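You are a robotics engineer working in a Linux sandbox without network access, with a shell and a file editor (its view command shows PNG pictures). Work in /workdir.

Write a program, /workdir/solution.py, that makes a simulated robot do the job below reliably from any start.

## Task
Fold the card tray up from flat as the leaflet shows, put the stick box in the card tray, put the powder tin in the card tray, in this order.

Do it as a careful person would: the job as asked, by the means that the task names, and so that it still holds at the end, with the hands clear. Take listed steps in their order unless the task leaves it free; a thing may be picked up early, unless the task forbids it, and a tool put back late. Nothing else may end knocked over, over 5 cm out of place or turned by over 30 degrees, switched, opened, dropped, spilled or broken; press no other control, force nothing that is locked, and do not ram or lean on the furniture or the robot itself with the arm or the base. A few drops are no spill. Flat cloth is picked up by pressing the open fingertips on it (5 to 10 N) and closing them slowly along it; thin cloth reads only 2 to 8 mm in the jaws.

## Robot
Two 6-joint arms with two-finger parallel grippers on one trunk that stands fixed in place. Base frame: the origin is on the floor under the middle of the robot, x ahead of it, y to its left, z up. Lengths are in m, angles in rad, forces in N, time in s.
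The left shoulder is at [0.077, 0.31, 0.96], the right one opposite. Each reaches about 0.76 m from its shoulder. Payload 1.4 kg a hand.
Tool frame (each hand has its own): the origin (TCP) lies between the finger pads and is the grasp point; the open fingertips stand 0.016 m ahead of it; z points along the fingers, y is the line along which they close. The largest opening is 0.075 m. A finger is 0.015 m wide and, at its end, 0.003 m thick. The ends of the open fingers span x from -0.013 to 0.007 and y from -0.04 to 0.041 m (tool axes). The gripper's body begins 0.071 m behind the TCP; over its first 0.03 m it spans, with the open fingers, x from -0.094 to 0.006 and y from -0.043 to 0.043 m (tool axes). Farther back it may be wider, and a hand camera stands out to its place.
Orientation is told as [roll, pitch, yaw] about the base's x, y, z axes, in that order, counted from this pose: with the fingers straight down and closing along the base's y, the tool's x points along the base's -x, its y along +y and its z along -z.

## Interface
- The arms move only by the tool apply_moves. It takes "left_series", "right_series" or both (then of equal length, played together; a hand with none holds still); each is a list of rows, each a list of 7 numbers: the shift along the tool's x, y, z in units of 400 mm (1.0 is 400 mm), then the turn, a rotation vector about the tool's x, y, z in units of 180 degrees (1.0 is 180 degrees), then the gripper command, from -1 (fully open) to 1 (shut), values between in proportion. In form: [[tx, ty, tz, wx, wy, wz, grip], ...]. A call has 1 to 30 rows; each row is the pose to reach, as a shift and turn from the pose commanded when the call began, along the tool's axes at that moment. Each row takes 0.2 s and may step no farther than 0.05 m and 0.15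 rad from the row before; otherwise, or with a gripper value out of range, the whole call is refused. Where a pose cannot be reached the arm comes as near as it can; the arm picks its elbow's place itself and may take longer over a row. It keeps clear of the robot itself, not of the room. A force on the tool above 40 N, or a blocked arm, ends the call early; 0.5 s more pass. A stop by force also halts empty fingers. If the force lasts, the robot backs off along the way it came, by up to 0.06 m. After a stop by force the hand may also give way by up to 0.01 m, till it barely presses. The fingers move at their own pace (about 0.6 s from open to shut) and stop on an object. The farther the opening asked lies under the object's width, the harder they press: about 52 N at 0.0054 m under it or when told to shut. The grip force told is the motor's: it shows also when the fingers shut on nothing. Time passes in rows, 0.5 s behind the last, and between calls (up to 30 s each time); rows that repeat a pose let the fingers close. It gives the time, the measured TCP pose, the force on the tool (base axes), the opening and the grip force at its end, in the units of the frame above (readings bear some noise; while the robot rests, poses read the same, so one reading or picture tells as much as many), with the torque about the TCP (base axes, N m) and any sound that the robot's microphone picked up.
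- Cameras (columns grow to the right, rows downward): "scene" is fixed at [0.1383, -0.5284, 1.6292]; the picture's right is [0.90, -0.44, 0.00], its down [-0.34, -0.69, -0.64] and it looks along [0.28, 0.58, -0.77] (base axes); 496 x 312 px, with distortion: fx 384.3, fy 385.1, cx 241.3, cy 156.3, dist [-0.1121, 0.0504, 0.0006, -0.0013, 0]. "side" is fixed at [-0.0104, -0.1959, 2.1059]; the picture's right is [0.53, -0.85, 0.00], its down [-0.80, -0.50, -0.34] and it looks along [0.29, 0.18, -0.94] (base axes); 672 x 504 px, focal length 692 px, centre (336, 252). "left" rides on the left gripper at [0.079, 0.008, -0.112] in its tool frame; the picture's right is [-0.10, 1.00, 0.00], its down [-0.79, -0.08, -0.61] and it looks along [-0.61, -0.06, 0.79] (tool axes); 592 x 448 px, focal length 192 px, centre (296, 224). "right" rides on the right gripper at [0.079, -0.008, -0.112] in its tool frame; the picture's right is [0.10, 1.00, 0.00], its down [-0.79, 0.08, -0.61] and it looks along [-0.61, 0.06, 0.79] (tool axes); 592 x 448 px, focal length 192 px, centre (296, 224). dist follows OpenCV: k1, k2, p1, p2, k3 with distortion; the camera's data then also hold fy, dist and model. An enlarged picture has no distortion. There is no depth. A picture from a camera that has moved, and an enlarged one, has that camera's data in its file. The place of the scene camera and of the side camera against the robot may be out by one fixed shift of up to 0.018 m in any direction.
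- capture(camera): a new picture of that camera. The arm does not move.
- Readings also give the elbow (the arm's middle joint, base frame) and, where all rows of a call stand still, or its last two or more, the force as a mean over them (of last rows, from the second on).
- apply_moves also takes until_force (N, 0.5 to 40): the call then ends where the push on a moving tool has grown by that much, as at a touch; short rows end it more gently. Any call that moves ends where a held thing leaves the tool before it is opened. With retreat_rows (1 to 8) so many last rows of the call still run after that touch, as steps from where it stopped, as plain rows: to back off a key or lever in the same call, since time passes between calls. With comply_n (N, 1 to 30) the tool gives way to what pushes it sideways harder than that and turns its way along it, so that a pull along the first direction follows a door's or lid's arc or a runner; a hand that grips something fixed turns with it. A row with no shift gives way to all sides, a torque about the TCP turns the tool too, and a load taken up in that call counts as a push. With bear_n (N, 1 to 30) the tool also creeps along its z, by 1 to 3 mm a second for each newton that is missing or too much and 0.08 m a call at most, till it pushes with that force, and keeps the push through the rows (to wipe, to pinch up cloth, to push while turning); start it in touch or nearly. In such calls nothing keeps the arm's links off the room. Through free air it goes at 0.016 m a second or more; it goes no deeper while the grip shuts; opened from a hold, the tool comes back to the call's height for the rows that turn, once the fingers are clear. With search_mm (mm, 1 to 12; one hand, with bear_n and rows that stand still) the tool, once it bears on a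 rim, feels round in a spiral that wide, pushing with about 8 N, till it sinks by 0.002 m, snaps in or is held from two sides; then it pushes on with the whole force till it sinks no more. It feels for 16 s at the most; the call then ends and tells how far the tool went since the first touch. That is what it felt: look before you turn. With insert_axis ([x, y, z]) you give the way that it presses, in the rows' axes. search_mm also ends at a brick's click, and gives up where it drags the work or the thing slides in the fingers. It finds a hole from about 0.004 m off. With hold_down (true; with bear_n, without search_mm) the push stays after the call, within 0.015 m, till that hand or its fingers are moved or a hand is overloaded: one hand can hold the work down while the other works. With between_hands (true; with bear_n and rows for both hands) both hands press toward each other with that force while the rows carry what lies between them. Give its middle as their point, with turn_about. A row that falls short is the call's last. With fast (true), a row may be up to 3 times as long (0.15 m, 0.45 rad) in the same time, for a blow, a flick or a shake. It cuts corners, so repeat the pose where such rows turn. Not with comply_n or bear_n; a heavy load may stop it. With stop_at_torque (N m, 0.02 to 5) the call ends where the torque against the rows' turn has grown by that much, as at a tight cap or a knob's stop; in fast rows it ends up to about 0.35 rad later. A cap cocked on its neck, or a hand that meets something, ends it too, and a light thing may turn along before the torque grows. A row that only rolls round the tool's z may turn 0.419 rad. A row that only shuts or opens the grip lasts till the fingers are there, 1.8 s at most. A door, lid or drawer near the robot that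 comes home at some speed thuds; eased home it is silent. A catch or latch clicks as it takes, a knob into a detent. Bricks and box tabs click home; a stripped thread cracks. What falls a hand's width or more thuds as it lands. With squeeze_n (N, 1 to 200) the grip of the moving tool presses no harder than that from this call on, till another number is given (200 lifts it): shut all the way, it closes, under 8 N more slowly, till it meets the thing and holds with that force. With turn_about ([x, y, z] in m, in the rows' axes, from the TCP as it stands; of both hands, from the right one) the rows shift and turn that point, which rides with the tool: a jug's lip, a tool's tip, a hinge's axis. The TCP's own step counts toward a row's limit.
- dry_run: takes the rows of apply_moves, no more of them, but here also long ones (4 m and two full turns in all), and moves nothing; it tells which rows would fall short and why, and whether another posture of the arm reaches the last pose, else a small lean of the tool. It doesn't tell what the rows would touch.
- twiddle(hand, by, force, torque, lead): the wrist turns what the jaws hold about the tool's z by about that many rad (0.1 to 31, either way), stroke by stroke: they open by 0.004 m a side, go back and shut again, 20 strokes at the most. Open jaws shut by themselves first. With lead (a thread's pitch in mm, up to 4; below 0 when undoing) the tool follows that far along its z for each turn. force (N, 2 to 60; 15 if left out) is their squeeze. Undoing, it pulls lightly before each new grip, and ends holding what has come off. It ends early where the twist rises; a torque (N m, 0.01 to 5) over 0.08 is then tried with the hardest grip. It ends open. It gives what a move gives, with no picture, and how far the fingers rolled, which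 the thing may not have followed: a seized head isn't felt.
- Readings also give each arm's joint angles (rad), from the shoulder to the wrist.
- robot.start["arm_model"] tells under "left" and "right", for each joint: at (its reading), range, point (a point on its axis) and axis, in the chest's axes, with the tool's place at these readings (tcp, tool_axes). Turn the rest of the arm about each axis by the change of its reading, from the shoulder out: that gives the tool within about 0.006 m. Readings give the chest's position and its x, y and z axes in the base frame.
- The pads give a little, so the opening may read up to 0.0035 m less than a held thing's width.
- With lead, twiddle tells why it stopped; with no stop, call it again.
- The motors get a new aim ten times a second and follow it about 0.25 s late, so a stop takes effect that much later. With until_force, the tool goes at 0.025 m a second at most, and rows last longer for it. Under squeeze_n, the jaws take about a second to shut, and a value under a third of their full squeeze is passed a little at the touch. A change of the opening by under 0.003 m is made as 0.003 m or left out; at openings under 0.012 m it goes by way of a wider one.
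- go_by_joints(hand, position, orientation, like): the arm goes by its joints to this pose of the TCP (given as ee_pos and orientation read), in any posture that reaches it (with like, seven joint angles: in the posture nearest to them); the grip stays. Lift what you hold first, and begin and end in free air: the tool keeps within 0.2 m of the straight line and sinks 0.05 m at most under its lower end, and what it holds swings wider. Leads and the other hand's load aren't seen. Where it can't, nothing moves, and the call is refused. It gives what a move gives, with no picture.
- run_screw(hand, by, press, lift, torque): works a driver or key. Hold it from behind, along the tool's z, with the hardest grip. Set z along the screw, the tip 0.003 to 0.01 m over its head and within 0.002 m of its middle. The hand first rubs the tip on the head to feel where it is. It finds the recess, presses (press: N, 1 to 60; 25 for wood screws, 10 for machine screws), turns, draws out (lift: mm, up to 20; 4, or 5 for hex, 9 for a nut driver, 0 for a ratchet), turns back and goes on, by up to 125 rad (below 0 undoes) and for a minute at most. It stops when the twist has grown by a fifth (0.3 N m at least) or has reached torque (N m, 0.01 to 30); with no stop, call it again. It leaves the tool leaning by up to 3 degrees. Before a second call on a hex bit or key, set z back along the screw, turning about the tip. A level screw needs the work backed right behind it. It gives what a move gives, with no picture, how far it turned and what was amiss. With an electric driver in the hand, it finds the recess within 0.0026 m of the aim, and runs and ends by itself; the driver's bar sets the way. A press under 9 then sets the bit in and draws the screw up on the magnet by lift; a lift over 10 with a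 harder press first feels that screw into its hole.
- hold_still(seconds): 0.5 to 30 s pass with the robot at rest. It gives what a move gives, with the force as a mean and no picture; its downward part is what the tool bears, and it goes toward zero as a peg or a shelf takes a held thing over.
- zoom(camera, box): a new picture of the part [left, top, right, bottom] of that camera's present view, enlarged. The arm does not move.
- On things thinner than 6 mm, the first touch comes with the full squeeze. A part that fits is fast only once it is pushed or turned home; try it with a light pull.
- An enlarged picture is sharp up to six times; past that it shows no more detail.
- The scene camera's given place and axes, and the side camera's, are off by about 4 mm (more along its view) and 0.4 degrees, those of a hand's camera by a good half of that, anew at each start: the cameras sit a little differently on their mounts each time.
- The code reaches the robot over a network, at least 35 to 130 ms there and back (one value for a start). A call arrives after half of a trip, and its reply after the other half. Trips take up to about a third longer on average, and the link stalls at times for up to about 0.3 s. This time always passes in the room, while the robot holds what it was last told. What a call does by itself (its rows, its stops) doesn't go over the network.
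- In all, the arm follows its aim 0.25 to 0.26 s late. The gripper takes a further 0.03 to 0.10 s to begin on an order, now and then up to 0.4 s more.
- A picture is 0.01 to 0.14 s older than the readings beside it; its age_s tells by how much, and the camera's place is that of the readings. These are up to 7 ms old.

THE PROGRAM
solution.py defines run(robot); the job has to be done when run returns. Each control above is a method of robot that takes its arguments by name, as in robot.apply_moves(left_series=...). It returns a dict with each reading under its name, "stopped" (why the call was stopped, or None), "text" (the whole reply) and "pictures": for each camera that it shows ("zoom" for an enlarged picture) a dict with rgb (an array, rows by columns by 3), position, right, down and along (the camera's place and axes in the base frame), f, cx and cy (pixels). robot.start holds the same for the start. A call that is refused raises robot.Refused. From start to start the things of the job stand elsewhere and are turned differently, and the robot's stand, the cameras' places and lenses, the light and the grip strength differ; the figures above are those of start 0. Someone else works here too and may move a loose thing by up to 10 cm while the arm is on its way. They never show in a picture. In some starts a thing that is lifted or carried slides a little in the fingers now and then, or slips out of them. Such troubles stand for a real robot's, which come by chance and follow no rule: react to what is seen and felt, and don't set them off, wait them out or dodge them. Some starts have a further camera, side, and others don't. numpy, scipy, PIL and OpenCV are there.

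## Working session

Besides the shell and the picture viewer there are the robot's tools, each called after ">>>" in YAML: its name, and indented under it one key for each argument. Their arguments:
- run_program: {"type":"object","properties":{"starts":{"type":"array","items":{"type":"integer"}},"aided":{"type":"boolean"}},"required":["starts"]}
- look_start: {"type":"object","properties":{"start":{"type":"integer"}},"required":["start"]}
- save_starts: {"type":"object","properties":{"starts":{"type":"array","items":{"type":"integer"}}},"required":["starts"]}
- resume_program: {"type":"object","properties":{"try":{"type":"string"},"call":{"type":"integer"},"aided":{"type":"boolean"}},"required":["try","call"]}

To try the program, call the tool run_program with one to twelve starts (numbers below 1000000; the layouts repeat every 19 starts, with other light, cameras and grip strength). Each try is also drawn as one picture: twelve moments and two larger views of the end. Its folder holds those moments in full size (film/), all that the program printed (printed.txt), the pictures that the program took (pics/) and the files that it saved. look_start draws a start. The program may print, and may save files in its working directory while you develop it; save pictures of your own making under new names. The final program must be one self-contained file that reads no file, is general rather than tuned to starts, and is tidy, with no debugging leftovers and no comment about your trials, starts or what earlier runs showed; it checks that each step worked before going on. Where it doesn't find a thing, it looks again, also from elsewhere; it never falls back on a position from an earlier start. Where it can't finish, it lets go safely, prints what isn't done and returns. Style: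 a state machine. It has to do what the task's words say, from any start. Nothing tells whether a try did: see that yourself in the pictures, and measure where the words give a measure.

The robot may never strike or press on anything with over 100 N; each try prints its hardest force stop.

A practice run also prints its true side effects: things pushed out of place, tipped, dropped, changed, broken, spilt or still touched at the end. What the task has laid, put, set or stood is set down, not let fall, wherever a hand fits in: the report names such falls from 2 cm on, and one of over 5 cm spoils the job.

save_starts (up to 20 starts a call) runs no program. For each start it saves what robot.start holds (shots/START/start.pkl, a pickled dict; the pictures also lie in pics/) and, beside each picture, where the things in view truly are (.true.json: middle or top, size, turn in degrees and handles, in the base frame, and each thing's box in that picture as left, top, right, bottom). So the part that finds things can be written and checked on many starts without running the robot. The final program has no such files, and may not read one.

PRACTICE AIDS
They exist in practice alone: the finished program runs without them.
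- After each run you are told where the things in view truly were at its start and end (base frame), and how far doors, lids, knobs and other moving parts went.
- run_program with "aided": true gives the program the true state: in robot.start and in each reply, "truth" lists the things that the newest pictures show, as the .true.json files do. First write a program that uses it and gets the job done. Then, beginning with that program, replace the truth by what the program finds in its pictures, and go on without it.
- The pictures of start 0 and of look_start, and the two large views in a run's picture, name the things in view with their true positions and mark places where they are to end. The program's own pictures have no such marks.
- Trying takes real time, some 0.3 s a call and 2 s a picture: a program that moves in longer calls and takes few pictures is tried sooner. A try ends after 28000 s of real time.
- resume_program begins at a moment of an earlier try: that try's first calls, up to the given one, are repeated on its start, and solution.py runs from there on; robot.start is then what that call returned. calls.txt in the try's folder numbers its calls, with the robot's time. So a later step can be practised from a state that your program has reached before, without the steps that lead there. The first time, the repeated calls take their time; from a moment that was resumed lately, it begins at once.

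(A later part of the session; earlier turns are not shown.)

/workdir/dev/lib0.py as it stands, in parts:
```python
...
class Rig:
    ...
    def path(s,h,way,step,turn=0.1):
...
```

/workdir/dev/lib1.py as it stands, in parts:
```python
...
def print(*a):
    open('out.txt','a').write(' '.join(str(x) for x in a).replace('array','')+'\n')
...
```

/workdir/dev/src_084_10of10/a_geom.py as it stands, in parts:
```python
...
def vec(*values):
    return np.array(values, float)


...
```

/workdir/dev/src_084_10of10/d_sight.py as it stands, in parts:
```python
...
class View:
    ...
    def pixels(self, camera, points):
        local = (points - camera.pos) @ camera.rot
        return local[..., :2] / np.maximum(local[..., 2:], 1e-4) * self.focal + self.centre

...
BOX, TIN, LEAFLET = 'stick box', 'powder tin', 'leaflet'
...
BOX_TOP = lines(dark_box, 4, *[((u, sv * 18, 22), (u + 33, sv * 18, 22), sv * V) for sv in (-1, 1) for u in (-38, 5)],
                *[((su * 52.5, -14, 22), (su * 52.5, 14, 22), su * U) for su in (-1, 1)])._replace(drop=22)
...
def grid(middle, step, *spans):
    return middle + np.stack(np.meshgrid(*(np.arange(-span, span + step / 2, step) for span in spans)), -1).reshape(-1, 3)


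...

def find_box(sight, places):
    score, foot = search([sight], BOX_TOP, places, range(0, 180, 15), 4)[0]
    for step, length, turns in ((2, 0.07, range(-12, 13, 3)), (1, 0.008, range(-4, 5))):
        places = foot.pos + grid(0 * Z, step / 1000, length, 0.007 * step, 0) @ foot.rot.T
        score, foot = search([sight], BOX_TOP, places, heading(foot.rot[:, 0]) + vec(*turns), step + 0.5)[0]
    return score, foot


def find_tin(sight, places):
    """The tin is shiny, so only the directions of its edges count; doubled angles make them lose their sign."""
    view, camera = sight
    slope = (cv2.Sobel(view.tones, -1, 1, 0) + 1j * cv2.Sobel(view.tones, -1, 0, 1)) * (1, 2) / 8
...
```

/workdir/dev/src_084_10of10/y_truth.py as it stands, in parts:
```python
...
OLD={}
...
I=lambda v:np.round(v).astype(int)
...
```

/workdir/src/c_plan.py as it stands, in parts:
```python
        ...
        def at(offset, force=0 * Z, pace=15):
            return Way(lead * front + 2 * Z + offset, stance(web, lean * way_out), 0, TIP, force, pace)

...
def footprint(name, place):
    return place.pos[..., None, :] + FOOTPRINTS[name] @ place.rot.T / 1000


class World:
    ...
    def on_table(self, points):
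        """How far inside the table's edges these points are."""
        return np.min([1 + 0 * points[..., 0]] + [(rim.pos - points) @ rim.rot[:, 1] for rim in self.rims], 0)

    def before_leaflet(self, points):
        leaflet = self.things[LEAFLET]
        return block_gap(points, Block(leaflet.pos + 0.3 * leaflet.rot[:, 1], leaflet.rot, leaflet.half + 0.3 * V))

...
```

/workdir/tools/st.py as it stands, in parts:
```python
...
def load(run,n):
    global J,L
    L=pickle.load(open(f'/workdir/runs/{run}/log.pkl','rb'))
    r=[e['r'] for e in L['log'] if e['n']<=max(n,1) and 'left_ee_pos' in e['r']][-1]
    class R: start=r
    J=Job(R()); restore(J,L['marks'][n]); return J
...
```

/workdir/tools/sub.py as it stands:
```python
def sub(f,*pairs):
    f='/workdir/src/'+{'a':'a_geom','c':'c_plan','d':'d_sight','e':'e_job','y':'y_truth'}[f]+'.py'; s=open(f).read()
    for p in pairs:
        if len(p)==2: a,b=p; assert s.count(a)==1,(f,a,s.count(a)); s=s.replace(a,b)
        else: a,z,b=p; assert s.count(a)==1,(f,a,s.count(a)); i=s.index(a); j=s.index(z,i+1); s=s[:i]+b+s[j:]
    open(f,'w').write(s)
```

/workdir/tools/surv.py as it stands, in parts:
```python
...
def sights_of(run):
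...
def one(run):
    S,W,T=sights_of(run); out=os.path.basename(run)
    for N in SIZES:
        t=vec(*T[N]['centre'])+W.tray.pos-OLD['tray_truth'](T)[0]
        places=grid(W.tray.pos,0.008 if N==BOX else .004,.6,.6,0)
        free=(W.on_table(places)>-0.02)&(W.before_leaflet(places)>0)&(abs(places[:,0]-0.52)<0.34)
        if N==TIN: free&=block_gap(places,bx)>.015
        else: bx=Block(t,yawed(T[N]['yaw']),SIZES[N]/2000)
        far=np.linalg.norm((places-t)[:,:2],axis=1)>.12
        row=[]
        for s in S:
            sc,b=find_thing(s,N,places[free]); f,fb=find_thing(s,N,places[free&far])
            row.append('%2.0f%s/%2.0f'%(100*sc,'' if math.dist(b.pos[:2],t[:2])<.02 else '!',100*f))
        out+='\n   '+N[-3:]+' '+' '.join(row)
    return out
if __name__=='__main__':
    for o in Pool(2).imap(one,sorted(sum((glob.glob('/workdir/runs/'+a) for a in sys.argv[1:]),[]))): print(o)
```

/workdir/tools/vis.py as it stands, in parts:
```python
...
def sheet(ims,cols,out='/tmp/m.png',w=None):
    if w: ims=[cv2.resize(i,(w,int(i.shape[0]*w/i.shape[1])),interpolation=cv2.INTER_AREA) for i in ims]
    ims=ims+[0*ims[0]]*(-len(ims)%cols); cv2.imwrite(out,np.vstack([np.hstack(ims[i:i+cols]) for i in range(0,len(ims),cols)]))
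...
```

View /tmp/m.png

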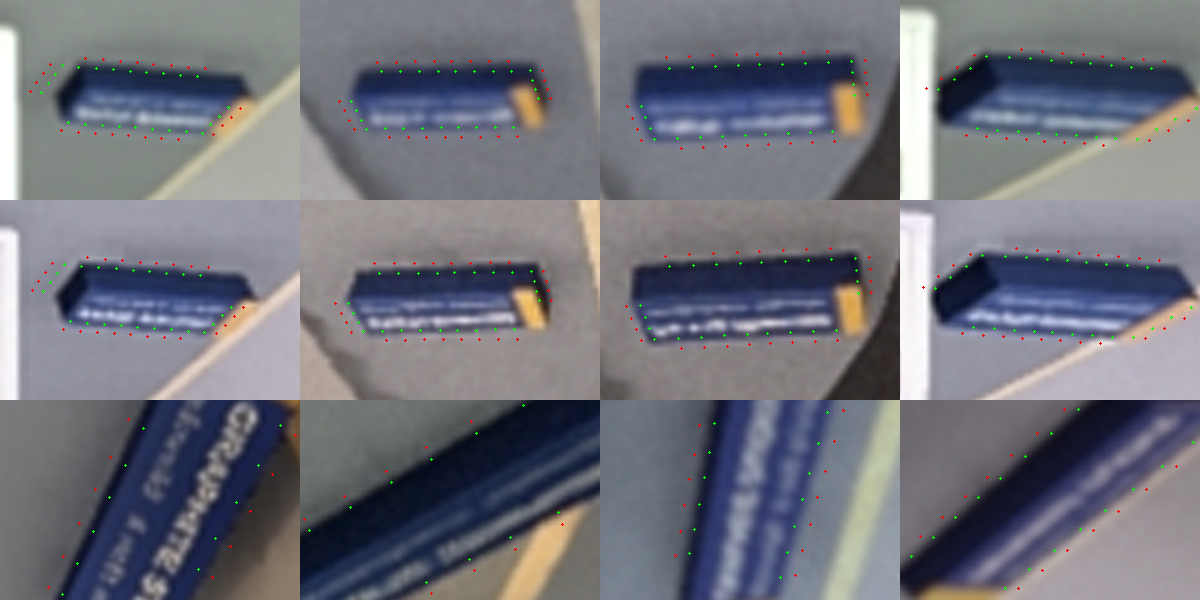

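```bash
cd /workdir && cat > /tmp/e.py <<'EOF'
exec(open('/workdir/tools/sub.py').read())
sub('d',('''def find_box(sight, places):
''','''def find_box(sight, places):
    """The box is found by its outline, and confirmed by a top that is bluer than the table round it."""
'''),('''step + 0.5)[0]
    return score, foot
''','''step + 0.5)[0]
    view, camera = sight
    top, table = (view.at(camera, foot.pos + points @ foot.rot.T / 1000)[:, 1]
                  for points in (grid(22 * Z, 4, 36, 12, 0), grid(0 * Z, 15, 150, 150, 0)))
    bluer = np.nan_to_num(np.nanpercentile(np.r_[table, 0], 30) - top).mean()
    return score + np.clip(bluer - 0.15, -0.15, 0.15), foot
'''))
EOF
python /tmp/e.py; OMP_NUM_THREADS=1 python tools/surv.py '087_*' '084_*' '082_*' | grep -v tin | paste - -; OMP_NUM_THREADS=1 python tools/tintest.py b
```

```text
082_start75	   box -27!/-27 38/-22 53/-23 33/-18
082_start77	   box 24/-28  5/-23 34/-26  3/-15
082_start79	   box 37/ 1 34/13 47/-1 15!/15
082_start80	   box 50/ 6 23/-0 54/ 7 21/-20
082_start83	   box 38/ 2 27!/ 6 44/ 4  7!/ 7
082_start85	   box 10/-5 -7!/-7 -23/-21 15/-21 10/-4 14/-19 27/-20 18/-17
082_start86	   box 46/-16 30/-28 53/-18  7/-17
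082_start87	   box 52/-27 25/-18 58/-11 34/-25
082_start89	   box 10/-19 35/-11 53/-20 36/-5
082_start92	   box 44/-15 30/-22 49/-13 -21!/-21
084_start101	   box 44/-8 36/ 6 52/-17  3!/ 3 49/-19 -28!/-28
084_start103	   box 51/-31 25/-6 57/-32 25/-3
084_start105	   box 25/-26 13/-12 34/-15 -15/-26
084_start106	   box 56/-22 44/-25 58/-29 47/-15
084_start107	   box 53/-25 -11!/-25 56/-21 -20!/-20
084_start108	   box  7/-25 29/-15 52/-15  1!/ 1
084_start112	   box 55/-18 47/-4 56/-28 44/-13
084_start95	   box 20/-18 39/-12 52/-20 39/-9
084_start96	   box 39/-26 19/-32 54/-25 14/-14
084_start97	   box 53/-32 38/-13 54/-31 42/-14
087_start123	   box  4/-5 -7!/-7 -23/-19  5/-22  8/-25 10/-24 15/-20 11/-22
068s0@378r 1 -0.15 err 97
068s14@406r 1 -0.16 err 94
068s5@378r 1 -0.15 err 39
068s8@13r 1 -0.31 err 170
068s8@25r 1 -0.34 err 241
068s8@412r 1 -0.21 err 108
069s10@13r 1 0.46 err 45
069s10@25r 1 -0.32 err 259
069s12@29r 1 0.08 err 11
069s12@32r 1 0.07 err 10
069s12@45r 1 -0.35 err 257
069s12@553r 1 -0.18 err 101
069s17@43l 1 -0.06 err 58
070s7@8r 4 0.73 err 17
070s9@8r 4 0.14 err 14
071s10@13r 1 0.41 err 50
071s10@24r 1 -0.31 err 260
071s9@8r 4 0.13 err 13
071s9@423l 1 0.81 err 13
071s9@446r 1 -0.08 err 36
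071s9@493r 1 -0.00 err 11
071s9@540r 1 -0.04 err 37
071s9@587r 1 0.06 err 8
4 good [0.1322 0.5469 0.7211] err [ 5.5972 11.7397] time 1.1555161476135254
1 good [-0.0036  0.4758  0.8485] err [ 4.0646 10.6813] time 0.13285064697265625
```

```bash
cd /workdir && cp dev/src_084/d_sight.py src/ && cat > /tmp/bf.py <<'EOF'
__name__='x'
exec(open('/workdir/tools/surv.py').read())
__name__='__main__'
def feat(run):
    S,W,T=sights_of(run); t=vec(*T[BOX]['centre'])+W.tray.pos-OLD['tray_truth'](T)[0]; out=[]
    places=grid(W.tray.pos,0.008,.6,.6,0)
    free=(W.on_table(places)>-0.02)&(W.before_leaflet(places)>0)&(abs(places[:,0]-0.52)<0.34); d=np.linalg.norm((places-t)[:,:2],axis=1)
    for k,s in enumerate(S):
        v,c=s
        for lab,m in ((1,d<.03),(0,d>.12)):
            sc,foot=find_box(s,places[free&m])
            if lab and math.dist(foot.pos[:2],t[:2])>.02: continue
            top,table=(v.at(c,foot.pos+p@foot.rot.T/1000) for p in (grid(11*Z,4,40,12,8),grid(0*Z,15,150,150,0)))
            m=v.pixels(c,foot.pos); K=1.5; M=np.float32([[K,0,100-K*m[0]],[0,K,75-K*m[1]]]); im=cv2.warpAffine(v.rgb[...,::-1].copy(),M,(200,150),flags=cv2.INTER_CUBIC)
            for p in v.pixels(c,foot.pos+BOX_TOP.points@foot.rot.T/1000): cv2.circle(im,tuple(I(M@(*p,1)).tolist()),1,(0,255,0),-1)
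            out.append(dict(name=os.path.basename(run)[9:]+f':{k}',lab=lab,sc=sc,dist=math.dist(c.pos,foot.pos),top=top,table=table,im=im,pos=foot.pos,on=W.on_table(footprint(BOX,foot)).min()))
    return out
R=sum(Pool(2).map(feat,sorted(glob.glob('/workdir/runs/08[247]_*'))),[]); pickle.dump(R,open('/tmp/bf.pkl','wb'))
F=sorted([r for r in R if not r['lab']],key=lambda r:-r['sc']+r['dist']/3)[:24]
for r in F: cv2.putText(r['im'],f"{r['name']} {r['sc']:.2f} {r['dist']:.2f} {1000*r['on']:.0f}",(2,12),0,.42,(0,0,255),1)
sheet([r['im'] for r in F],6)
EOF
OMP_NUM_THREADS=1 python /tmp/bf.py
```

```text
(no output)
```

View /tmp/m.png

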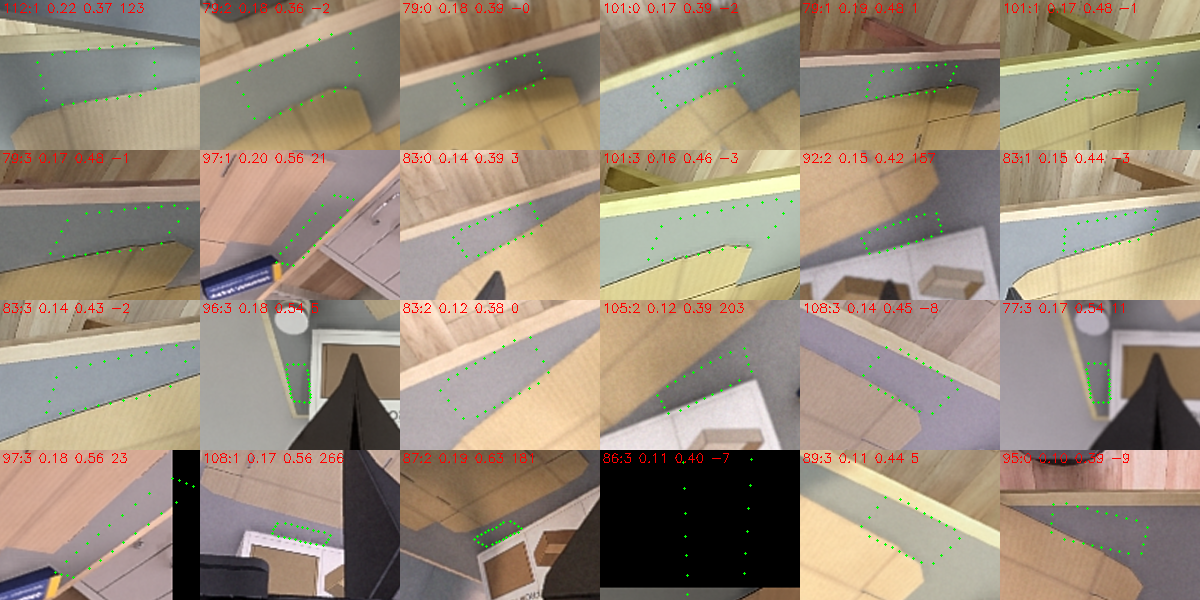

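```bash
cd /workdir && cat > /tmp/bg.py <<'EOF'
import pickle,numpy as np,warnings
warnings.simplefilter('ignore'); np.set_printoptions(precision=2,suppress=True)
R=pickle.load(open('/tmp/bf.pkl','rb'))
for q in (10,15,20,30):
  for how in ('mean',25,50):
    def f(r):
        ref=np.nanpercentile(np.r_[r['table'][:,1],0],q); d=np.nan_to_num(ref-r['top'][:,1])
        return d.mean() if how=='mean' else np.percentile(d,100-how)
    print(q,how,'true',np.percentile([f(r) for r in R if r['lab'] and r['sc']>.15],[0,5,10,25,50]),'123',np.array([f(r) for r in R if r['lab'] and r['name'][:3]=='123']),'false',np.percentile([f(r) for r in R if not r['lab']],[50,90,97,100]))
EOF
python /tmp/bg.py
```

```text
10 mean true [-0.03  0.11  0.19  0.28  0.33] 123 [0.26 0.02 0.42 0.37 0.46 0.42 0.44] false [-0.01  0.    0.01  0.15]
10 25 true [0.   0.29 0.38 0.45 0.5 ] 123 [0.42 0.   0.56 0.54 0.57 0.59 0.54] false [0.   0.01 0.04 0.37]
10 50 true [0.   0.01 0.24 0.31 0.35] 123 [0.28 0.   0.42 0.39 0.47 0.46 0.47] false [-0.    0.    0.02  0.15]
15 mean true [-0.03  0.12  0.19  0.3   0.35] 123 [0.38 0.02 0.43 0.38 0.47 0.44 0.45] false [-0.    0.01  0.05  0.26]
15 25 true [0.   0.3  0.4  0.47 0.51] 123 [0.54 0.   0.57 0.55 0.58 0.61 0.55] false [0.   0.03 0.07 0.52]
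15 50 true [0.   0.01 0.25 0.32 0.38] 123 [0.4  0.   0.43 0.4  0.48 0.47 0.47] false [0.   0.02 0.06 0.27]
20 mean true [-0.03  0.13  0.21  0.3   0.35] 123 [0.4  0.02 0.44 0.38 0.47 0.44 0.45] false [0.   0.06 0.19 0.27]
20 25 true [0.   0.31 0.4  0.47 0.52] 123 [0.55 0.   0.57 0.55 0.58 0.61 0.55] false [0.01 0.08 0.22 0.52]
20 50 true [0.   0.01 0.25 0.32 0.39] 123 [0.41 0.   0.44 0.41 0.48 0.47 0.47] false [0.   0.07 0.21 0.28]
30 mean true [-0.03  0.14  0.22  0.31  0.36] 123 [0.4  0.02 0.44 0.39 0.47 0.44 0.45] false [0.02 0.2  0.26 0.29]
30 25 true [0.   0.32 0.41 0.48 0.53] 123 [0.56 0.   0.58 0.56 0.59 0.61 0.55] false [0.03 0.21 0.29 0.53]
30 50 true [0.   0.01 0.26 0.32 0.4 ] 123 [0.42 0.   0.44 0.41 0.48 0.47 0.48] false [0.02 0.2  0.28 0.29]
```

```bash
cd /workdir && OMP_NUM_THREADS=1 python tools/tintest.py b > /tmp/before.txt; cat > /tmp/e.py <<'EOF'
exec(open('/workdir/tools/sub.py').read())
sub('d',('''def find_box(sight, places):
''','''def find_box(sight, places):
    """The box is found by its outline; unlike a strip of table beside the card, it is the bluest thing around."""
'''),('''step + 0.5)[0]
    return score, foot
''','''step + 0.5)[0]
    view, camera = sight
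    box, around = (view.at(camera, foot.pos + points @ foot.rot.T / 1000)[:, 1]
                   for points in (grid(11 * Z, 4, 40, 12, 8), grid(0 * Z, 15, 150, 150, 0)))
    bluer = np.nan_to_num(np.nanpercentile(np.r_[around, 0], 15) - box).mean()
    return score + np.clip(bluer, 0, 0.3) - 0.1, foot
'''))
EOF
python /tmp/e.py; OMP_NUM_THREADS=1 python tools/surv.py '087_*' '084_*' '082_*' | grep -v tin | paste - -; OMP_NUM_THREADS=1 python tools/tintest.py b > /tmp/after.txt; paste /tmp/before.txt /tmp/after.txt
```

```text
082_start75	   box -22!/-22 43/-18 51/-19 38/-16
082_start77	   box 31/-23 22/-18 43/-22 18/-11
082_start79	   box 46/-5 39/-5 54/-3 -8!/-8
082_start80	   box 55/-13 28/-13 59/-13 26/-16
082_start83	   box 45/-9 34!/-9 50/-10 -10!/-10
082_start85	   box 22/-14 -18!/-18 -18/-19 24/-19 22/-13 21/-21 36/-18 26/-20
082_start86	   box 51/-18 35/-23 58/-13 14/-12
082_start87	   box 58/-22 36/-19 63/-10 41/-22
082_start89	   box 15/-18 29/-18 58/-22 27/-13
082_start92	   box 51/-13 40/-19 55/-9 -17!/-17
084_start101	   box 49/-6 34/-8 57/-14 -9!/-9 54/-15 -24!/-24
084_start103	   box 57/-25 38/-19 62/-28 36/ 4
084_start105	   box 35/-21 22/ 4 44/-10 -5/-22
084_start106	   box 61/-17 49/-20 63/-25 52/-12
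084_start107	   box 58/-20  0!/-20 61/-16 -15!/-15
084_start108	   box 13/-20 22/-11 57/-14 -11!/-11
084_start112	   box 60/-20 52/-1 61/-24 50/-13
084_start95	   box 23/-13 45/-17 57/-15 46/-19
084_start96	   box 46/-22 32/-27 59/-20 26/-10
084_start97	   box 58/-27 43/-9 59/-26 47/-11
087_start123	   box 16/-13 -16!/-16 -16/-19 16/-17 18/-23 15/-21 25/-16 19/-19
068s0@378r 1 0.00 err 97	068s0@378r 1 -0.10 err 97
068s14@406r 1 -0.01 err 94	068s14@406r 1 -0.11 err 94
068s5@378r 1 0.00 err 39	068s5@378r 1 -0.10 err 39
068s8@13r 1 -0.16 err 170	068s8@13r 1 -0.26 err 170
068s8@25r 1 -0.19 err 241	068s8@25r 1 -0.29 err 241
068s8@412r 1 -0.06 err 108	068s8@412r 1 -0.16 err 108
069s10@13r 1 0.27 err 45	069s10@13r 1 0.55 err 45
069s10@25r 1 -0.17 err 259	069s10@25r 1 -0.27 err 259
069s12@29r 1 0.06 err 11	069s12@45r 1 -0.30 err 257
069s12@32r 1 0.05 err 10	069s12@553r 1 -0.13 err 101
069s12@45r 1 -0.20 err 257	069s17@43l 1 -0.02 err 58
069s12@553r 1 -0.03 err 101	070s7@8r 4 0.80 err 17
069s17@43l 1 0.08 err 58	070s9@8r 4 0.32 err 14
070s7@8r 4 0.52 err 17	071s10@13r 1 0.51 err 50
070s9@8r 4 0.08 err 14	071s10@24r 1 -0.26 err 260
071s10@13r 1 0.23 err 50	071s9@8r 4 0.31 err 13
071s10@24r 1 -0.16 err 260	071s9@423l 1 0.83 err 13
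071s9@8r 4 0.07 err 13	071s9@446r 1 -0.11 err 36
071s9@423l 1 0.60 err 13	071s9@493r 1 -0.06 err 39
071s9@446r 1 -0.07 err 26	071s9@540r 1 -0.09 err 37
071s9@493r 1 -0.05 err 39	071s9@587r 1 -0.05 err 40
071s9@540r 1 -0.05 err 37	4 good [0.3077 0.6157 0.7852] err [ 5.5972 11.7397] time 1.1582071781158447
071s9@587r 1 -0.06 err 8	1 good [0.3252 0.636  0.9105] err [ 3.8771 10.2642] time 0.12794280052185059
4 good [0.0677 0.3578 0.5111] err [ 5.5972 11.7397] time 1.1439800262451172	
1 good [-0.0569  0.4564  0.6429] err [ 3.9709 10.1741] time 0.12868785858154297	
```

```bash
cd /workdir && cat src/[a-e]_*.py > solution.py && cp -r src dev/src_088; python -c "import solution"
```

```text
(no output)
```

>>> run_program:
  starts: [125,126,127,128,129,130,131,134,142,143]
  aided: false

```text
start 125: the program ran to its end; ended at 1111 s after 439 calls; force stops 0; side effects: none; picture: runs/088_start125/film.png
truly, at the start (base frame, m): card tray middle [0.539, -0.036, 0.744], turned -61.0 degrees; stick box middle [0.353, 0.245, 0.753], turned -29.0 degrees; card tray inside top [0.543, -0.034, 0.745], turned -61.0 degrees; powder tin middle [0.543, -0.276, 0.764], turned 163.0 degrees; card tray left front ear middle [0.392, 0.037, 0.744], turned to 0.0 degrees (shut 90.0, open 0.0); card tray left inner wall middle [0.442, 0.141, 0.744], turned to 0.0 degrees (shut 90.0, open 0.0); card tray left wall top middle [0.458, 0.113, 0.744], turned to 0.0 degrees (shut 90.0, open 0.0); card tray left outer wall middle [0.473, 0.085, 0.744], turned to 0.0 degrees (shut 90.0, open 0.0); card tray left back ear middle [0.557, 0.127, 0.744], turned to 0.0 degrees (shut 90.0, open 0.0); card tray front wall middle [0.455, -0.082, 0.744], turned to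 0.0 degrees (shut 90.0, open 0.0); card tray back wall middle [0.623, 0.01, 0.744], turned to 0.0 degrees (shut 90.0, open 0.0); card tray right front ear middle [0.521, -0.199, 0.744], turned to 0.0 degrees (shut 90.0, open 0.0)
truly, at the end (base frame, m): card tray middle [0.383, 0.018, 0.744], turned -81.0 degrees; stick box middle [0.376, 0.048, 0.756], turned -81.0 degrees; card tray inside top [0.387, 0.019, 0.745], turned -81.0 degrees; powder tin middle [0.388, -0.043, 0.767], turned 172.0 degrees; card tray left wall top middle [0.367, 0.122, 0.802], turned to 88.5 degrees (shut 90.0, open 0.0); card tray left front ear middle [0.33, 0.116, 0.772], turned to 89.6 degrees (shut 90.0, open 0.0); card tray left outer wall middle [0.366, 0.125, 0.773], turned to 89.5 degrees (shut 90.0, open 0.0); card tray left inner wall middle [0.367, 0.118, 0.774], turned to 90.8 degrees (shut 90.0, open 0.0); card tray left back ear middle [0.403, 0.128, 0.772], turned to 89.6 degrees (shut 90.0, open 0.0); card tray right front ear middle [0.363, -0.091, 0.772], turned to 89.6 degrees (shut 90.0, open 0.0); card tray right wall top middle [0.399, -0.086, 0.802], turned to 88.5 degrees (shut 90.0, open 0.0); card tray right outer wall middle [0.4, -0.089, 0.773], turned to 89.5 degrees (shut 90.0, open 0.0); card tray right inner wall middle [0.399, -0.082, 0.774], turned to 90.8 degrees (shut 90.0, open 0.0); card tray right back ear middle [0.436, -0.08, 0.772], turned to 89.6 degrees (shut 90.0, open 0.0); card tray front wall middle [0.317, 0.008, 0.773], turned to 89.4 degrees (shut 90.0, open 0.0); card tray back wall middle [0.449, 0.029, 0.773], turned to 90.2 degrees (shut 90.0, open 0.0)
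truly, parts that move: card tray left front ear turns from 90 (shut) to 0 (open) degrees: 0 at the start, -12.6 to 149.9 on the way, 89.6 at the end; card tray left inner wall turns from 90 (shut) to 0 (open) degrees: 0 at the start, 0 to 110.1 on the way, 90.8 at the end; card tray left wall top turns from 90 (shut) to 0 (open) degrees: 0 at the start, 0 to 99.7 on the way, 88.5 at the end; card tray left outer wall turns from 90 (shut) to 0 (open) degrees: 0 at the start, -0.3 to 90.5 on the way, 89.5 at the end; card tray left back ear turns from 90 (shut) to 0 (open) degrees: 0 at the start, -13.3 to 150.6 on the way, 89.6 at the end; card tray front wall turns from 90 (shut) to 0 (open) degrees: 0 at the start, 0 to 140.8 on the way, 89.4 at the end; card tray back wall turns from 90 (shut) to 0 (open) degrees: 0 at the start, 0 to 141.1 on the way, 90.2 at the end; card tray right front ear turns from 90 (shut) to 0 (open) degrees: 0 at the start, -12.6 to 151.6 on the way, 89.6 at the end
Done.

start 126: the program ran to its end; ended at 1089 s after 450 calls; force stops 0; side effects: none; picture: runs/088_start126/film.png
truly, at the start (base frame, m): card tray middle [0.294, 0.113, 0.742], turned -55.0 degrees; stick box middle [0.324, 0.418, 0.751], turned -138.0 degrees; card tray inside top [0.297, 0.115, 0.743], turned -55.0 degrees; powder tin middle [0.503, -0.17, 0.762], turned -44.0 degrees; card tray left back ear middle [0.294, 0.277, 0.742], turned to 0.0 degrees (shut 90.0, open 0.0); card tray left outer wall middle [0.215, 0.226, 0.742], turned to 0.0 degrees (shut 90.0, open 0.0); card tray left wall top middle [0.197, 0.252, 0.742], turned to 0.0 degrees (shut 90.0, open 0.0); card tray left inner wall middle [0.179, 0.278, 0.742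], turned to 0.0 degrees (shut 90.0, open 0.0); card tray back wall middle [0.372, 0.168, 0.742], turned to 0.0 degrees (shut 90.0, open 0.0); card tray left front ear middle [0.14, 0.169, 0.742], turned to 0.0 degrees (shut 90.0, open 0.0); card tray front wall middle [0.216, 0.058, 0.742], turned to 0.0 degrees (shut 90.0, open 0.0); card tray right back ear middle [0.448, 0.056, 0.742], turned to 0.0 degrees (shut 90.0, open 0.0); card tray right outer wall middle [0.373, 0.0, 0.742], turned to 0.0 degrees (shut 90.0, open 0.0); card tray right front ear middle [0.294, -0.052, 0.742], turned to 0.0 degrees (shut 90.0, open 0.0); card tray right inner wall middle [0.41, -0.052, 0.742], turned to 0.0 degrees (shut 90.0, open 0.0); card tray right wall top middle [0.391, -0.026, 0.742], turned to 0.0 degrees (shut 90.0, open 0.0)
truly, at the end (base frame, m): card tray middle [0.384, 0.008, 0.742], turned -78.0 degrees; stick box middle [0.373, 0.036, 0.754], turned 102.0 degrees; card tray inside top [0.388, 0.009, 0.743], turned -78.0 degrees; powder tin middle [0.391, -0.051, 0.765], turned -1.0 degrees; card tray left wall top middle [0.363, 0.111, 0.8], turned to 88.0 degrees (shut 90.0, open 0.0); card tray left outer wall middle [0.362, 0.114, 0.771], turned to 89.5 degrees (shut 90.0, open 0.0); card tray left front ear middle [0.327, 0.103, 0.769], turned to 89.6 degrees (shut 90.0, open 0.0); card tray left inner wall middle [0.363, 0.107, 0.771], turned to 91.3 degrees (shut 90.0, open 0.0); card tray left back ear middle [0.398, 0.118, 0.769], turned to 89.6 degrees (shut 90.0, open 0.0); card tray right front ear middle [0.37, -0.102, 0.769], turned to 89.6 degrees (shut 90.0, open 0.0); card tray right wall top middle [0.405, -0.095, 0.8], turned to 92.9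 degrees (shut 90.0, open 0.0); card tray right outer wall middle [0.406, -0.098, 0.771], turned to 89.5 degrees (shut 90.0, open 0.0); card tray right inner wall middle [0.405, -0.091, 0.771], turned to 86.4 degrees (shut 90.0, open 0.0); card tray right back ear middle [0.441, -0.088, 0.769], turned to 89.6 degrees (shut 90.0, open 0.0); card tray front wall middle [0.319, -0.006, 0.771], turned to 90.5 degrees (shut 90.0, open 0.0); card tray back wall middle [0.449, 0.021, 0.771], turned to 90.1 degrees (shut 90.0, open 0.0)
truly, parts that move: card tray left back ear turns from 90 (shut) to 0 (open) degrees: 0 at the start, -27.9 to 151.6 on the way, 89.6 at the end; card tray left outer wall turns from 90 (shut) to 0 (open) degrees: 0 at the start, 0 to 90.5 on the way, 89.5 at the end; card tray left wall top turns from 90 (shut) to 0 (open) degrees: 0 at the start, 0 to 99.7 on the way, 88 at the end; card tray left inner wall turns from 90 (shut) to 0 (open) degrees: 0 at the start, 0 to 111.8 on the way, 91.3 at the end; card tray back wall turns from 90 (shut) to 0 (open) degrees: 0 at the start, 0 to 146.7 on the way, 90.1 at the end; card tray left front ear turns from 90 (shut) to 0 (open) degrees: 0 at the start, -12.3 to 151.3 on the way, 89.6 at the end; card tray front wall turns from 90 (shut) to 0 (open) degrees: 0 at the start, 0 to 140.6 on the way, 90.5 at the end; card tray right back ear turns from 90 (shut) to 0 (open) degrees: 0 at the start, -27.9 to 153.4 on the way, 89.6 at the end
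Done.

start 127: the program ran to its end; ended at 1115 s after 448 calls; force stops 0; side effects: none; picture: runs/088_start127/film.png
truly, at the start (base frame, m): card tray middle [0.448, -0.073, 0.738], turned 77.0 degrees; stick box middle [0.435, 0.258, 0.747], turned 64.0 degrees; card tray inside top [0.445, -0.072, 0.739], turned 77.0 degrees; powder tin middle [0.358, -0.329, 0.758], turned 178.0 degrees; card tray left inner wall middle [0.404, -0.269, 0.738], turned to 0.0 degrees (shut 90.0, open 0.0); card tray left wall top middle [0.411, -0.238, 0.738], turned to 0.0 degrees (shut 90.0, open 0.0); card tray left outer wall middle [0.418, -0.207, 0.738], turned to 0.0 degrees (shut 90.0, open 0.0); card tray left back ear middle [0.327, -0.183, 0.738], turned to 0.0 degrees (shut 90.0, open 0.0); card tray left front ear middle [0.511, -0.225, 0.738], turned to 0.0 degrees (shut 90.0, open 0.0); card tray right back ear middle [0.386, 0.08, 0.738], turned to 0.0 degrees (shut 90.0, open 0.0); card tray back wall middle [0.355, -0.051, 0.738], turned to 0.0 degrees (shut 90.0, open 0.0); card tray front wall middle [0.542, -0.094, 0.738], turned to 0.0 degrees (shut 90.0, open 0.0); card tray right outer wall middle [0.479, 0.062, 0.738], turned to 0.0 degrees (shut 90.0, open 0.0); card tray right wall top middle [0.486, 0.093, 0.738], turned to 0.0 degrees (shut 90.0, open 0.0); card tray right inner wall middle [0.493, 0.124, 0.738], turned to 0.0 degrees (shut 90.0, open 0.0); card tray right front ear middle [0.57, 0.038, 0.738], turned to 0.0 degrees (shut 90.0, open 0.0)
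truly, at the end (base frame, m): card tray middle [0.391, -0.015, 0.738], turned 91.0 degrees; stick box middle [0.386, 0.018, 0.75], turned -89.0 degrees; card tray inside top [0.387, -0.015, 0.739], turned 91.0 degrees; powder tin middle [0.387, -0.075, 0.761], turned -91.0 degrees; card tray left wall top middle [0.392, -0.12, 0.796], turned to 88.8 degrees (shut 90.0, open 0.0); card tray left back ear middle [0.355, -0.121, 0.766], turned to 89.6 degrees (shut 90.0, open 0.0); card tray left outer wall middle [0.392, -0.124, 0.767], turned to 89.5 degrees (shut 90.0, open 0.0); card tray left inner wall middle [0.392, -0.116, 0.767], turned to 90.5 degrees (shut 90.0, open 0.0); card tray right wall top middle [0.389, 0.09, 0.796], turned to 89.4 degrees (shut 90.0, open 0.0); card tray left front ear middle [0.429, -0.12, 0.766], turned to 89.6 degrees (shut 90.0, open 0.0); card tray right outer wall middle [0.389, 0.094, 0.767], turned to 89.5 degrees (shut 90.0, open 0.0); card tray right inner wall middle [0.389, 0.086, 0.767], turned to 89.9 degrees (shut 90.0, open 0.0); card tray right front ear middle [0.426, 0.091, 0.766], turned to 89.6 degrees (shut 90.0, open 0.0); card tray back wall middle [0.324, -0.016, 0.767], turned to 89.6 degrees (shut 90.0, open 0.0); card tray front wall middle [0.457, -0.014, 0.767], turned to 89.4 degrees (shut 90.0, open 0.0)
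truly, parts that move: card tray left inner wall turns from 90 (shut) to 0 (open) degrees: 0 at the start, 0 to 109.4 on the way, 90.5 at the end; card tray left wall top turns from 90 (shut) to 0 (open) degrees: 0 at the start, 0 to 99.5 on the way, 88.8 at the end; card tray left outer wall turns from 90 (shut) to 0 (open) degrees: 0 at the start, 0 to 90.5 on the way, 89.5 at the end; card tray left back ear turns from 90 (shut) to 0 (open) degrees: 0 at the start, -27.9 to 149.4 on the way, 89.6 at the end; card tray left front ear turns from 90 (shut) to 0 (open) degrees: 0 at the start, -10.5 to 150.4 on the way, 89.6 at the end; card tray right back ear turns from 90 (shut) to 0 (open) degrees: 0 at the start, -27.9 to 151.2 on the way, 89.6 at the end; card tray back wall turns from 90 (shut) to 0 (open) degrees: 0 at the start, 0 to 146.7 on the way, 89.6 at the end; card tray front wall turns from 90 (shut) to 0 (open) degrees: 0 at the start, 0 to 139.8 on the way, 89.4 at the end
Done.

start 128: the program ran to its end; ended at 1086 s after 449 calls; force stops 0; side effects: none; picture: runs/088_start128/film.png
truly, at the start (base frame, m): card tray middle [0.484, 0.021, 0.744], turned -111.0 degrees; stick box middle [0.627, 0.289, 0.754], turned 117.0 degrees; card tray inside top [0.487, 0.02, 0.746], turned -111.0 degrees; powder tin middle [0.521, -0.287, 0.765], turned 59.0 degrees; card tray right front ear middle [0.347, -0.07, 0.744], turned to 0.0 degrees (shut 90.0, open 0.0); card tray right inner wall middle [0.411, -0.167, 0.744], turned to 0.0 degrees (shut 90.0, open 0.0); card tray right wall top middle [0.422, -0.137, 0.744], turned to 0.0 degrees (shut 90.0, open 0.0); card tray right outer wall middle [0.434, -0.107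, 0.744], turned to 0.0 degrees (shut 90.0, open 0.0); card tray front wall middle [0.394, 0.056, 0.744], turned to 0.0 degrees (shut 90.0, open 0.0); card tray right back ear middle [0.523, -0.139, 0.744], turned to 0.0 degrees (shut 90.0, open 0.0); card tray back wall middle [0.573, -0.013, 0.744], turned to 0.0 degrees (shut 90.0, open 0.0); card tray left front ear middle [0.444, 0.181, 0.744], turned to 0.0 degrees (shut 90.0, open 0.0); card tray left outer wall middle [0.533, 0.149, 0.744], turned to 0.0 degrees (shut 90.0, open 0.0); card tray left wall top middle [0.545, 0.179, 0.744], turned to 0.0 degrees (shut 90.0, open 0.0); card tray left back ear middle [0.62, 0.113, 0.744], turned to 0.0 degrees (shut 90.0, open 0.0)
truly, at the end (base frame, m): card tray middle [0.403, -0.023, 0.744], turned -91.0 degrees; stick box middle [0.398, -0.003, 0.757], turned 89.0 degrees; card tray inside top [0.407, -0.023, 0.746], turned -91.0 degrees; powder tin middle [0.397, -0.085, 0.768], turned 86.0 degrees; card tray right wall top middle [0.4, -0.128, 0.802], turned to 89.1 degrees (shut 90.0, open 0.0); card tray right front ear middle [0.363, -0.127, 0.772], turned to 89.6 degrees (shut 90.0, open 0.0); card tray right outer wall middle [0.4, -0.132, 0.773], turned to 89.5 degrees (shut 90.0, open 0.0); card tray right inner wall middle [0.4, -0.124, 0.774], turned to 90.2 degrees (shut 90.0, open 0.0); card tray right back ear middle [0.437, -0.129, 0.772], turned to 89.6 degrees (shut 90.0, open 0.0); card tray left wall top middle [0.405, 0.082, 0.802], turned to 89.0 degrees (shut 90.0, open 0.0); card tray left front ear middle [0.368, 0.083, 0.772], turned to 89.6 degrees (shut 90.0, open 0.0); card tray left outer wall middle [0.405, 0.085, 0.773],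 turned to 89.5 degrees (shut 90.0, open 0.0); card tray left inner wall middle [0.405, 0.078, 0.774], turned to 90.3 degrees (shut 90.0, open 0.0); card tray left back ear middle [0.442, 0.081, 0.772], turned to 89.6 degrees (shut 90.0, open 0.0); card tray front wall middle [0.336, -0.021, 0.773], turned to 89.4 degrees (shut 90.0, open 0.0); card tray back wall middle [0.469, -0.025, 0.773], turned to 89.4 degrees (shut 90.0, open 0.0)
truly, parts that move: card tray right front ear turns from 90 (shut) to 0 (open) degrees: 0 at the start, -12.6 to 145.5 on the way, 89.6 at the end; card tray right inner wall turns from 90 (shut) to 0 (open) degrees: 0 at the start, 0 to 108.2 on the way, 90.2 at the end; card tray right wall top turns from 90 (shut) to 0 (open) degrees: 0 at the start, 0 to 99.5 on the way, 89.1 at the end; card tray right outer wall turns from 90 (shut) to 0 (open) degrees: 0 at the start, 0 to 90.6 on the way, 89.5 at the end; card tray front wall turns from 90 (shut) to 0 (open) degrees: 0 at the start, 0 to 140.8 on the way, 89.4 at the end; card tray right back ear turns from 90 (shut) to 0 (open) degrees: 0 at the start, -25.3 to 152 on the way, 89.6 at the end; card tray back wall turns from 90 (shut) to 0 (open) degrees: 0 at the start, 0 to 145.4 on the way, 89.4 at the end; card tray left front ear turns from 90 (shut) to 0 (open) degrees: 0 at the start, -12.6 to 149.6 on the way, 89.6 at the end
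Done.

start 129: the program ran to its end; ended at 1079 s after 414 calls; force stops 0; side effects: none; picture: runs/088_start129/film.png
truly, at the start (base frame, m): card tray middle [0.5, -0.036, 0.749], turned 75.0 degrees; stick box middle [0.578, 0.269, 0.759], turned 160.0 degrees; card tray inside top [0.496, -0.035, 0.751], turned 75.0 degrees; powder tin middle [0.489, -0.307, 0.77], turned 102.0 degrees; card tray left inner wall middle [0.447, -0.231, 0.749], turned to 0.0 degrees (shut 90.0, open 0.0); card tray left wall top middle [0.455, -0.2, 0.749], turned to 0.0 degrees (shut 90.0, open 0.0)
truly, at the end (base frame, m): card tray middle [0.379, 0.005, 0.749], turned 89.0 degrees; stick box middle [0.578, 0.269, 0.759], turned 160.0 degrees; card tray inside top [0.375, 0.005, 0.751], turned 89.0 degrees; powder tin middle [0.489, -0.307, 0.77], turned 102.0 degrees; card tray left inner wall middle [0.375, -0.165, 0.819], turned to 1.1 degrees (shut 90.0, open 0.0); card tray right inner wall middle [0.384, 0.206, 0.75], turned to -0.0 degrees (shut 90.0, open 0.0); card tray right back ear middle [0.312, 0.141, 0.777], turned to -0.9 degrees (shut 90.0, open 0.0); card tray left wall top middle [0.376, -0.149, 0.791], turned to 16.9 degrees (shut 90.0, open 0.0); card tray right wall top middle [0.383, 0.175, 0.749], turned to 0.0 degrees (shut 90.0, open 0.0); card tray right outer wall middle [0.383, 0.142, 0.749], turned to 0.2 degrees (shut 90.0, open 0.0); card tray left outer wall middle [0.376, -0.125, 0.769], turned to 42.0 degrees (shut 90.0, open 0.0); card tray left back ear middle [0.337, -0.099, 0.78], turned to 90.7 degrees (shut 90.0, open 0.0); card tray right front ear middle [0.461, 0.136, 0.776], turned to -18.1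 degrees (shut 90.0, open 0.0); card tray left front ear middle [0.461, -0.128, 0.775], turned to -31.4 degrees (shut 90.0, open 0.0); card tray back wall middle [0.31, 0.006, 0.778], turned to 83.5 degrees (shut 90.0, open 0.0); card tray front wall middle [0.449, 0.003, 0.778], turned to 84.9 degrees (shut 90.0, open 0.0)
truly, parts that move: card tray left inner wall turns from 90 (shut) to 0 (open) degrees: 0 at the start, 0 to 12.5 on the way, 1.1 at the end; card tray left wall top turns from 90 (shut) to 0 (open) degrees: 0 at the start, 0 to 33.9 on the way, 16.9 at the end; card tray right back ear turns from 90 (shut) to 0 (open) degrees: 0 at the start, -11.9 to 0 on the way, -0.9 at the end; card tray right inner wall turns from 90 (shut) to 0 (open) degrees: 0 at the start, -0.1 to 0 on the way, -0 at the end; card tray right wall top turns from 90 (shut) to 0 (open) degrees: 0 at the start, 0 to 0.1 on the way, 0 at the end; card tray right outer wall turns from 90 (shut) to 0 (open) degrees: 0 at the start, 0 to 2.1 on the way, 0.2 at the end; card tray back wall turns from 90 (shut) to 0 (open) degrees: 0 at the start, 0 to 140.5 on the way, 83.5 at the end; card tray right front ear turns from 90 (shut) to 0 (open) degrees: 0 at the start, -72.8 to 0.1 on the way, -18.1 at the end
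Not done: the tray is not folded; the stick box is not in the tray; the powder tin is not in the tray

start 130: the program ran to its end; ended at 1030 s after 415 calls; force stops 0; side effects: none; picture: runs/088_start130/film.png
truly, at the start (base frame, m): card tray middle [0.376, 0.059, 0.734], turned -70.0 degrees; stick box middle [0.294, 0.352, 0.743], turned 146.0 degrees; card tray inside top [0.379, 0.06, 0.735], turned -70.0 degrees; powder tin middle [0.504, -0.207, 0.754], turned -92.0 degrees; card tray left wall top middle [0.319, 0.219, 0.734], turned to 0.0 degrees (shut 90.0, open 0.0); card tray left inner wall middle [0.308, 0.249, 0.734], turned to 0.0 degrees (shut 90.0, open 0.0); card tray left outer wall middle [0.329, 0.189, 0.734], turned to 0.0 degrees (shut 90.0, open 0.0); card tray left back ear middle [0.419, 0.217, 0.734], turned to 0.0 degrees (shut 90.0, open 0.0); card tray left front ear middle [0.242, 0.154, 0.734], turned to 0.0 degrees (shut 90.0, open 0.0); card tray back wall middle [0.466, 0.091, 0.734], turned to 0.0 degrees (shut 90.0, open 0.0); leaflet middle [0.62, 0.127, 0.865], turned -80.0 degrees; card tray front wall middle [0.285, 0.027, 0.734], turned to 0.0 degrees (shut 90.0, open 0.0); card tray right back ear middle [0.51, -0.036, 0.734], turned to 0.0 degrees (shut 90.0, open 0.0); card tray right outer wall middle [0.422, -0.071, 0.734], turned to 0.0 degrees (shut 90.0, open 0.0); card tray right front ear middle [0.332, -0.1, 0.734], turned to 0.0 degrees (shut 90.0, open 0.0); card tray right wall top middle [0.433, -0.101, 0.734], turned to 0.0 degrees (shut 90.0, open 0.0)
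truly, at the end (base frame, m): card tray middle [0.345, -0.022, 0.734], turned -94.0 degrees; stick box middle [0.343, 0.005, 0.746], turned 87.0 degrees; card tray inside top [0.349, -0.022, 0.735], turned -94.0 degrees; powder tin middle [0.336, -0.086, 0.757], turned -67.0 degrees; card tray right wall top middle [0.337, -0.127, 0.792], turned to 87.8 degrees (shut 90.0, open 0.0); card tray right outer wall middle [0.337, -0.13, 0.763], turned to 89.5 degrees (shut 90.0, open 0.0); card tray right front ear middle [0.301, -0.124, 0.761], turned to 89.6 degrees (shut 90.0, open 0.0); card tray right inner wall middle [0.338, -0.123, 0.763], turned to 91.5 degrees (shut 90.0, open 0.0); card tray right back ear middle [0.374, -0.129, 0.761], turned to 89.6 degrees (shut 90.0, open 0.0); card tray left wall top middle [0.352, 0.083, 0.792], turned to 87.5 degrees (shut 90.0, open 0.0); card tray left front ear middle [0.315, 0.086, 0.761], turned to 89.6 degrees (shut 90.0, open 0.0); card tray left outer wall middle [0.352, 0.087, 0.763], turned to 89.5 degrees (shut 90.0, open 0.0); card tray left inner wall middle [0.352, 0.08, 0.763], turned to 91.7 degrees (shut 90.0, open 0.0); card tray left back ear middle [0.389, 0.081, 0.761], turned to 89.6 degrees (shut 90.0, open 0.0); card tray front wall middle [0.278, -0.017, 0.763], turned to 90.1 degrees (shut 90.0, open 0.0); card tray back wall middle [0.411, -0.026, 0.763], turned to 89.9 degrees (shut 90.0, open 0.0)
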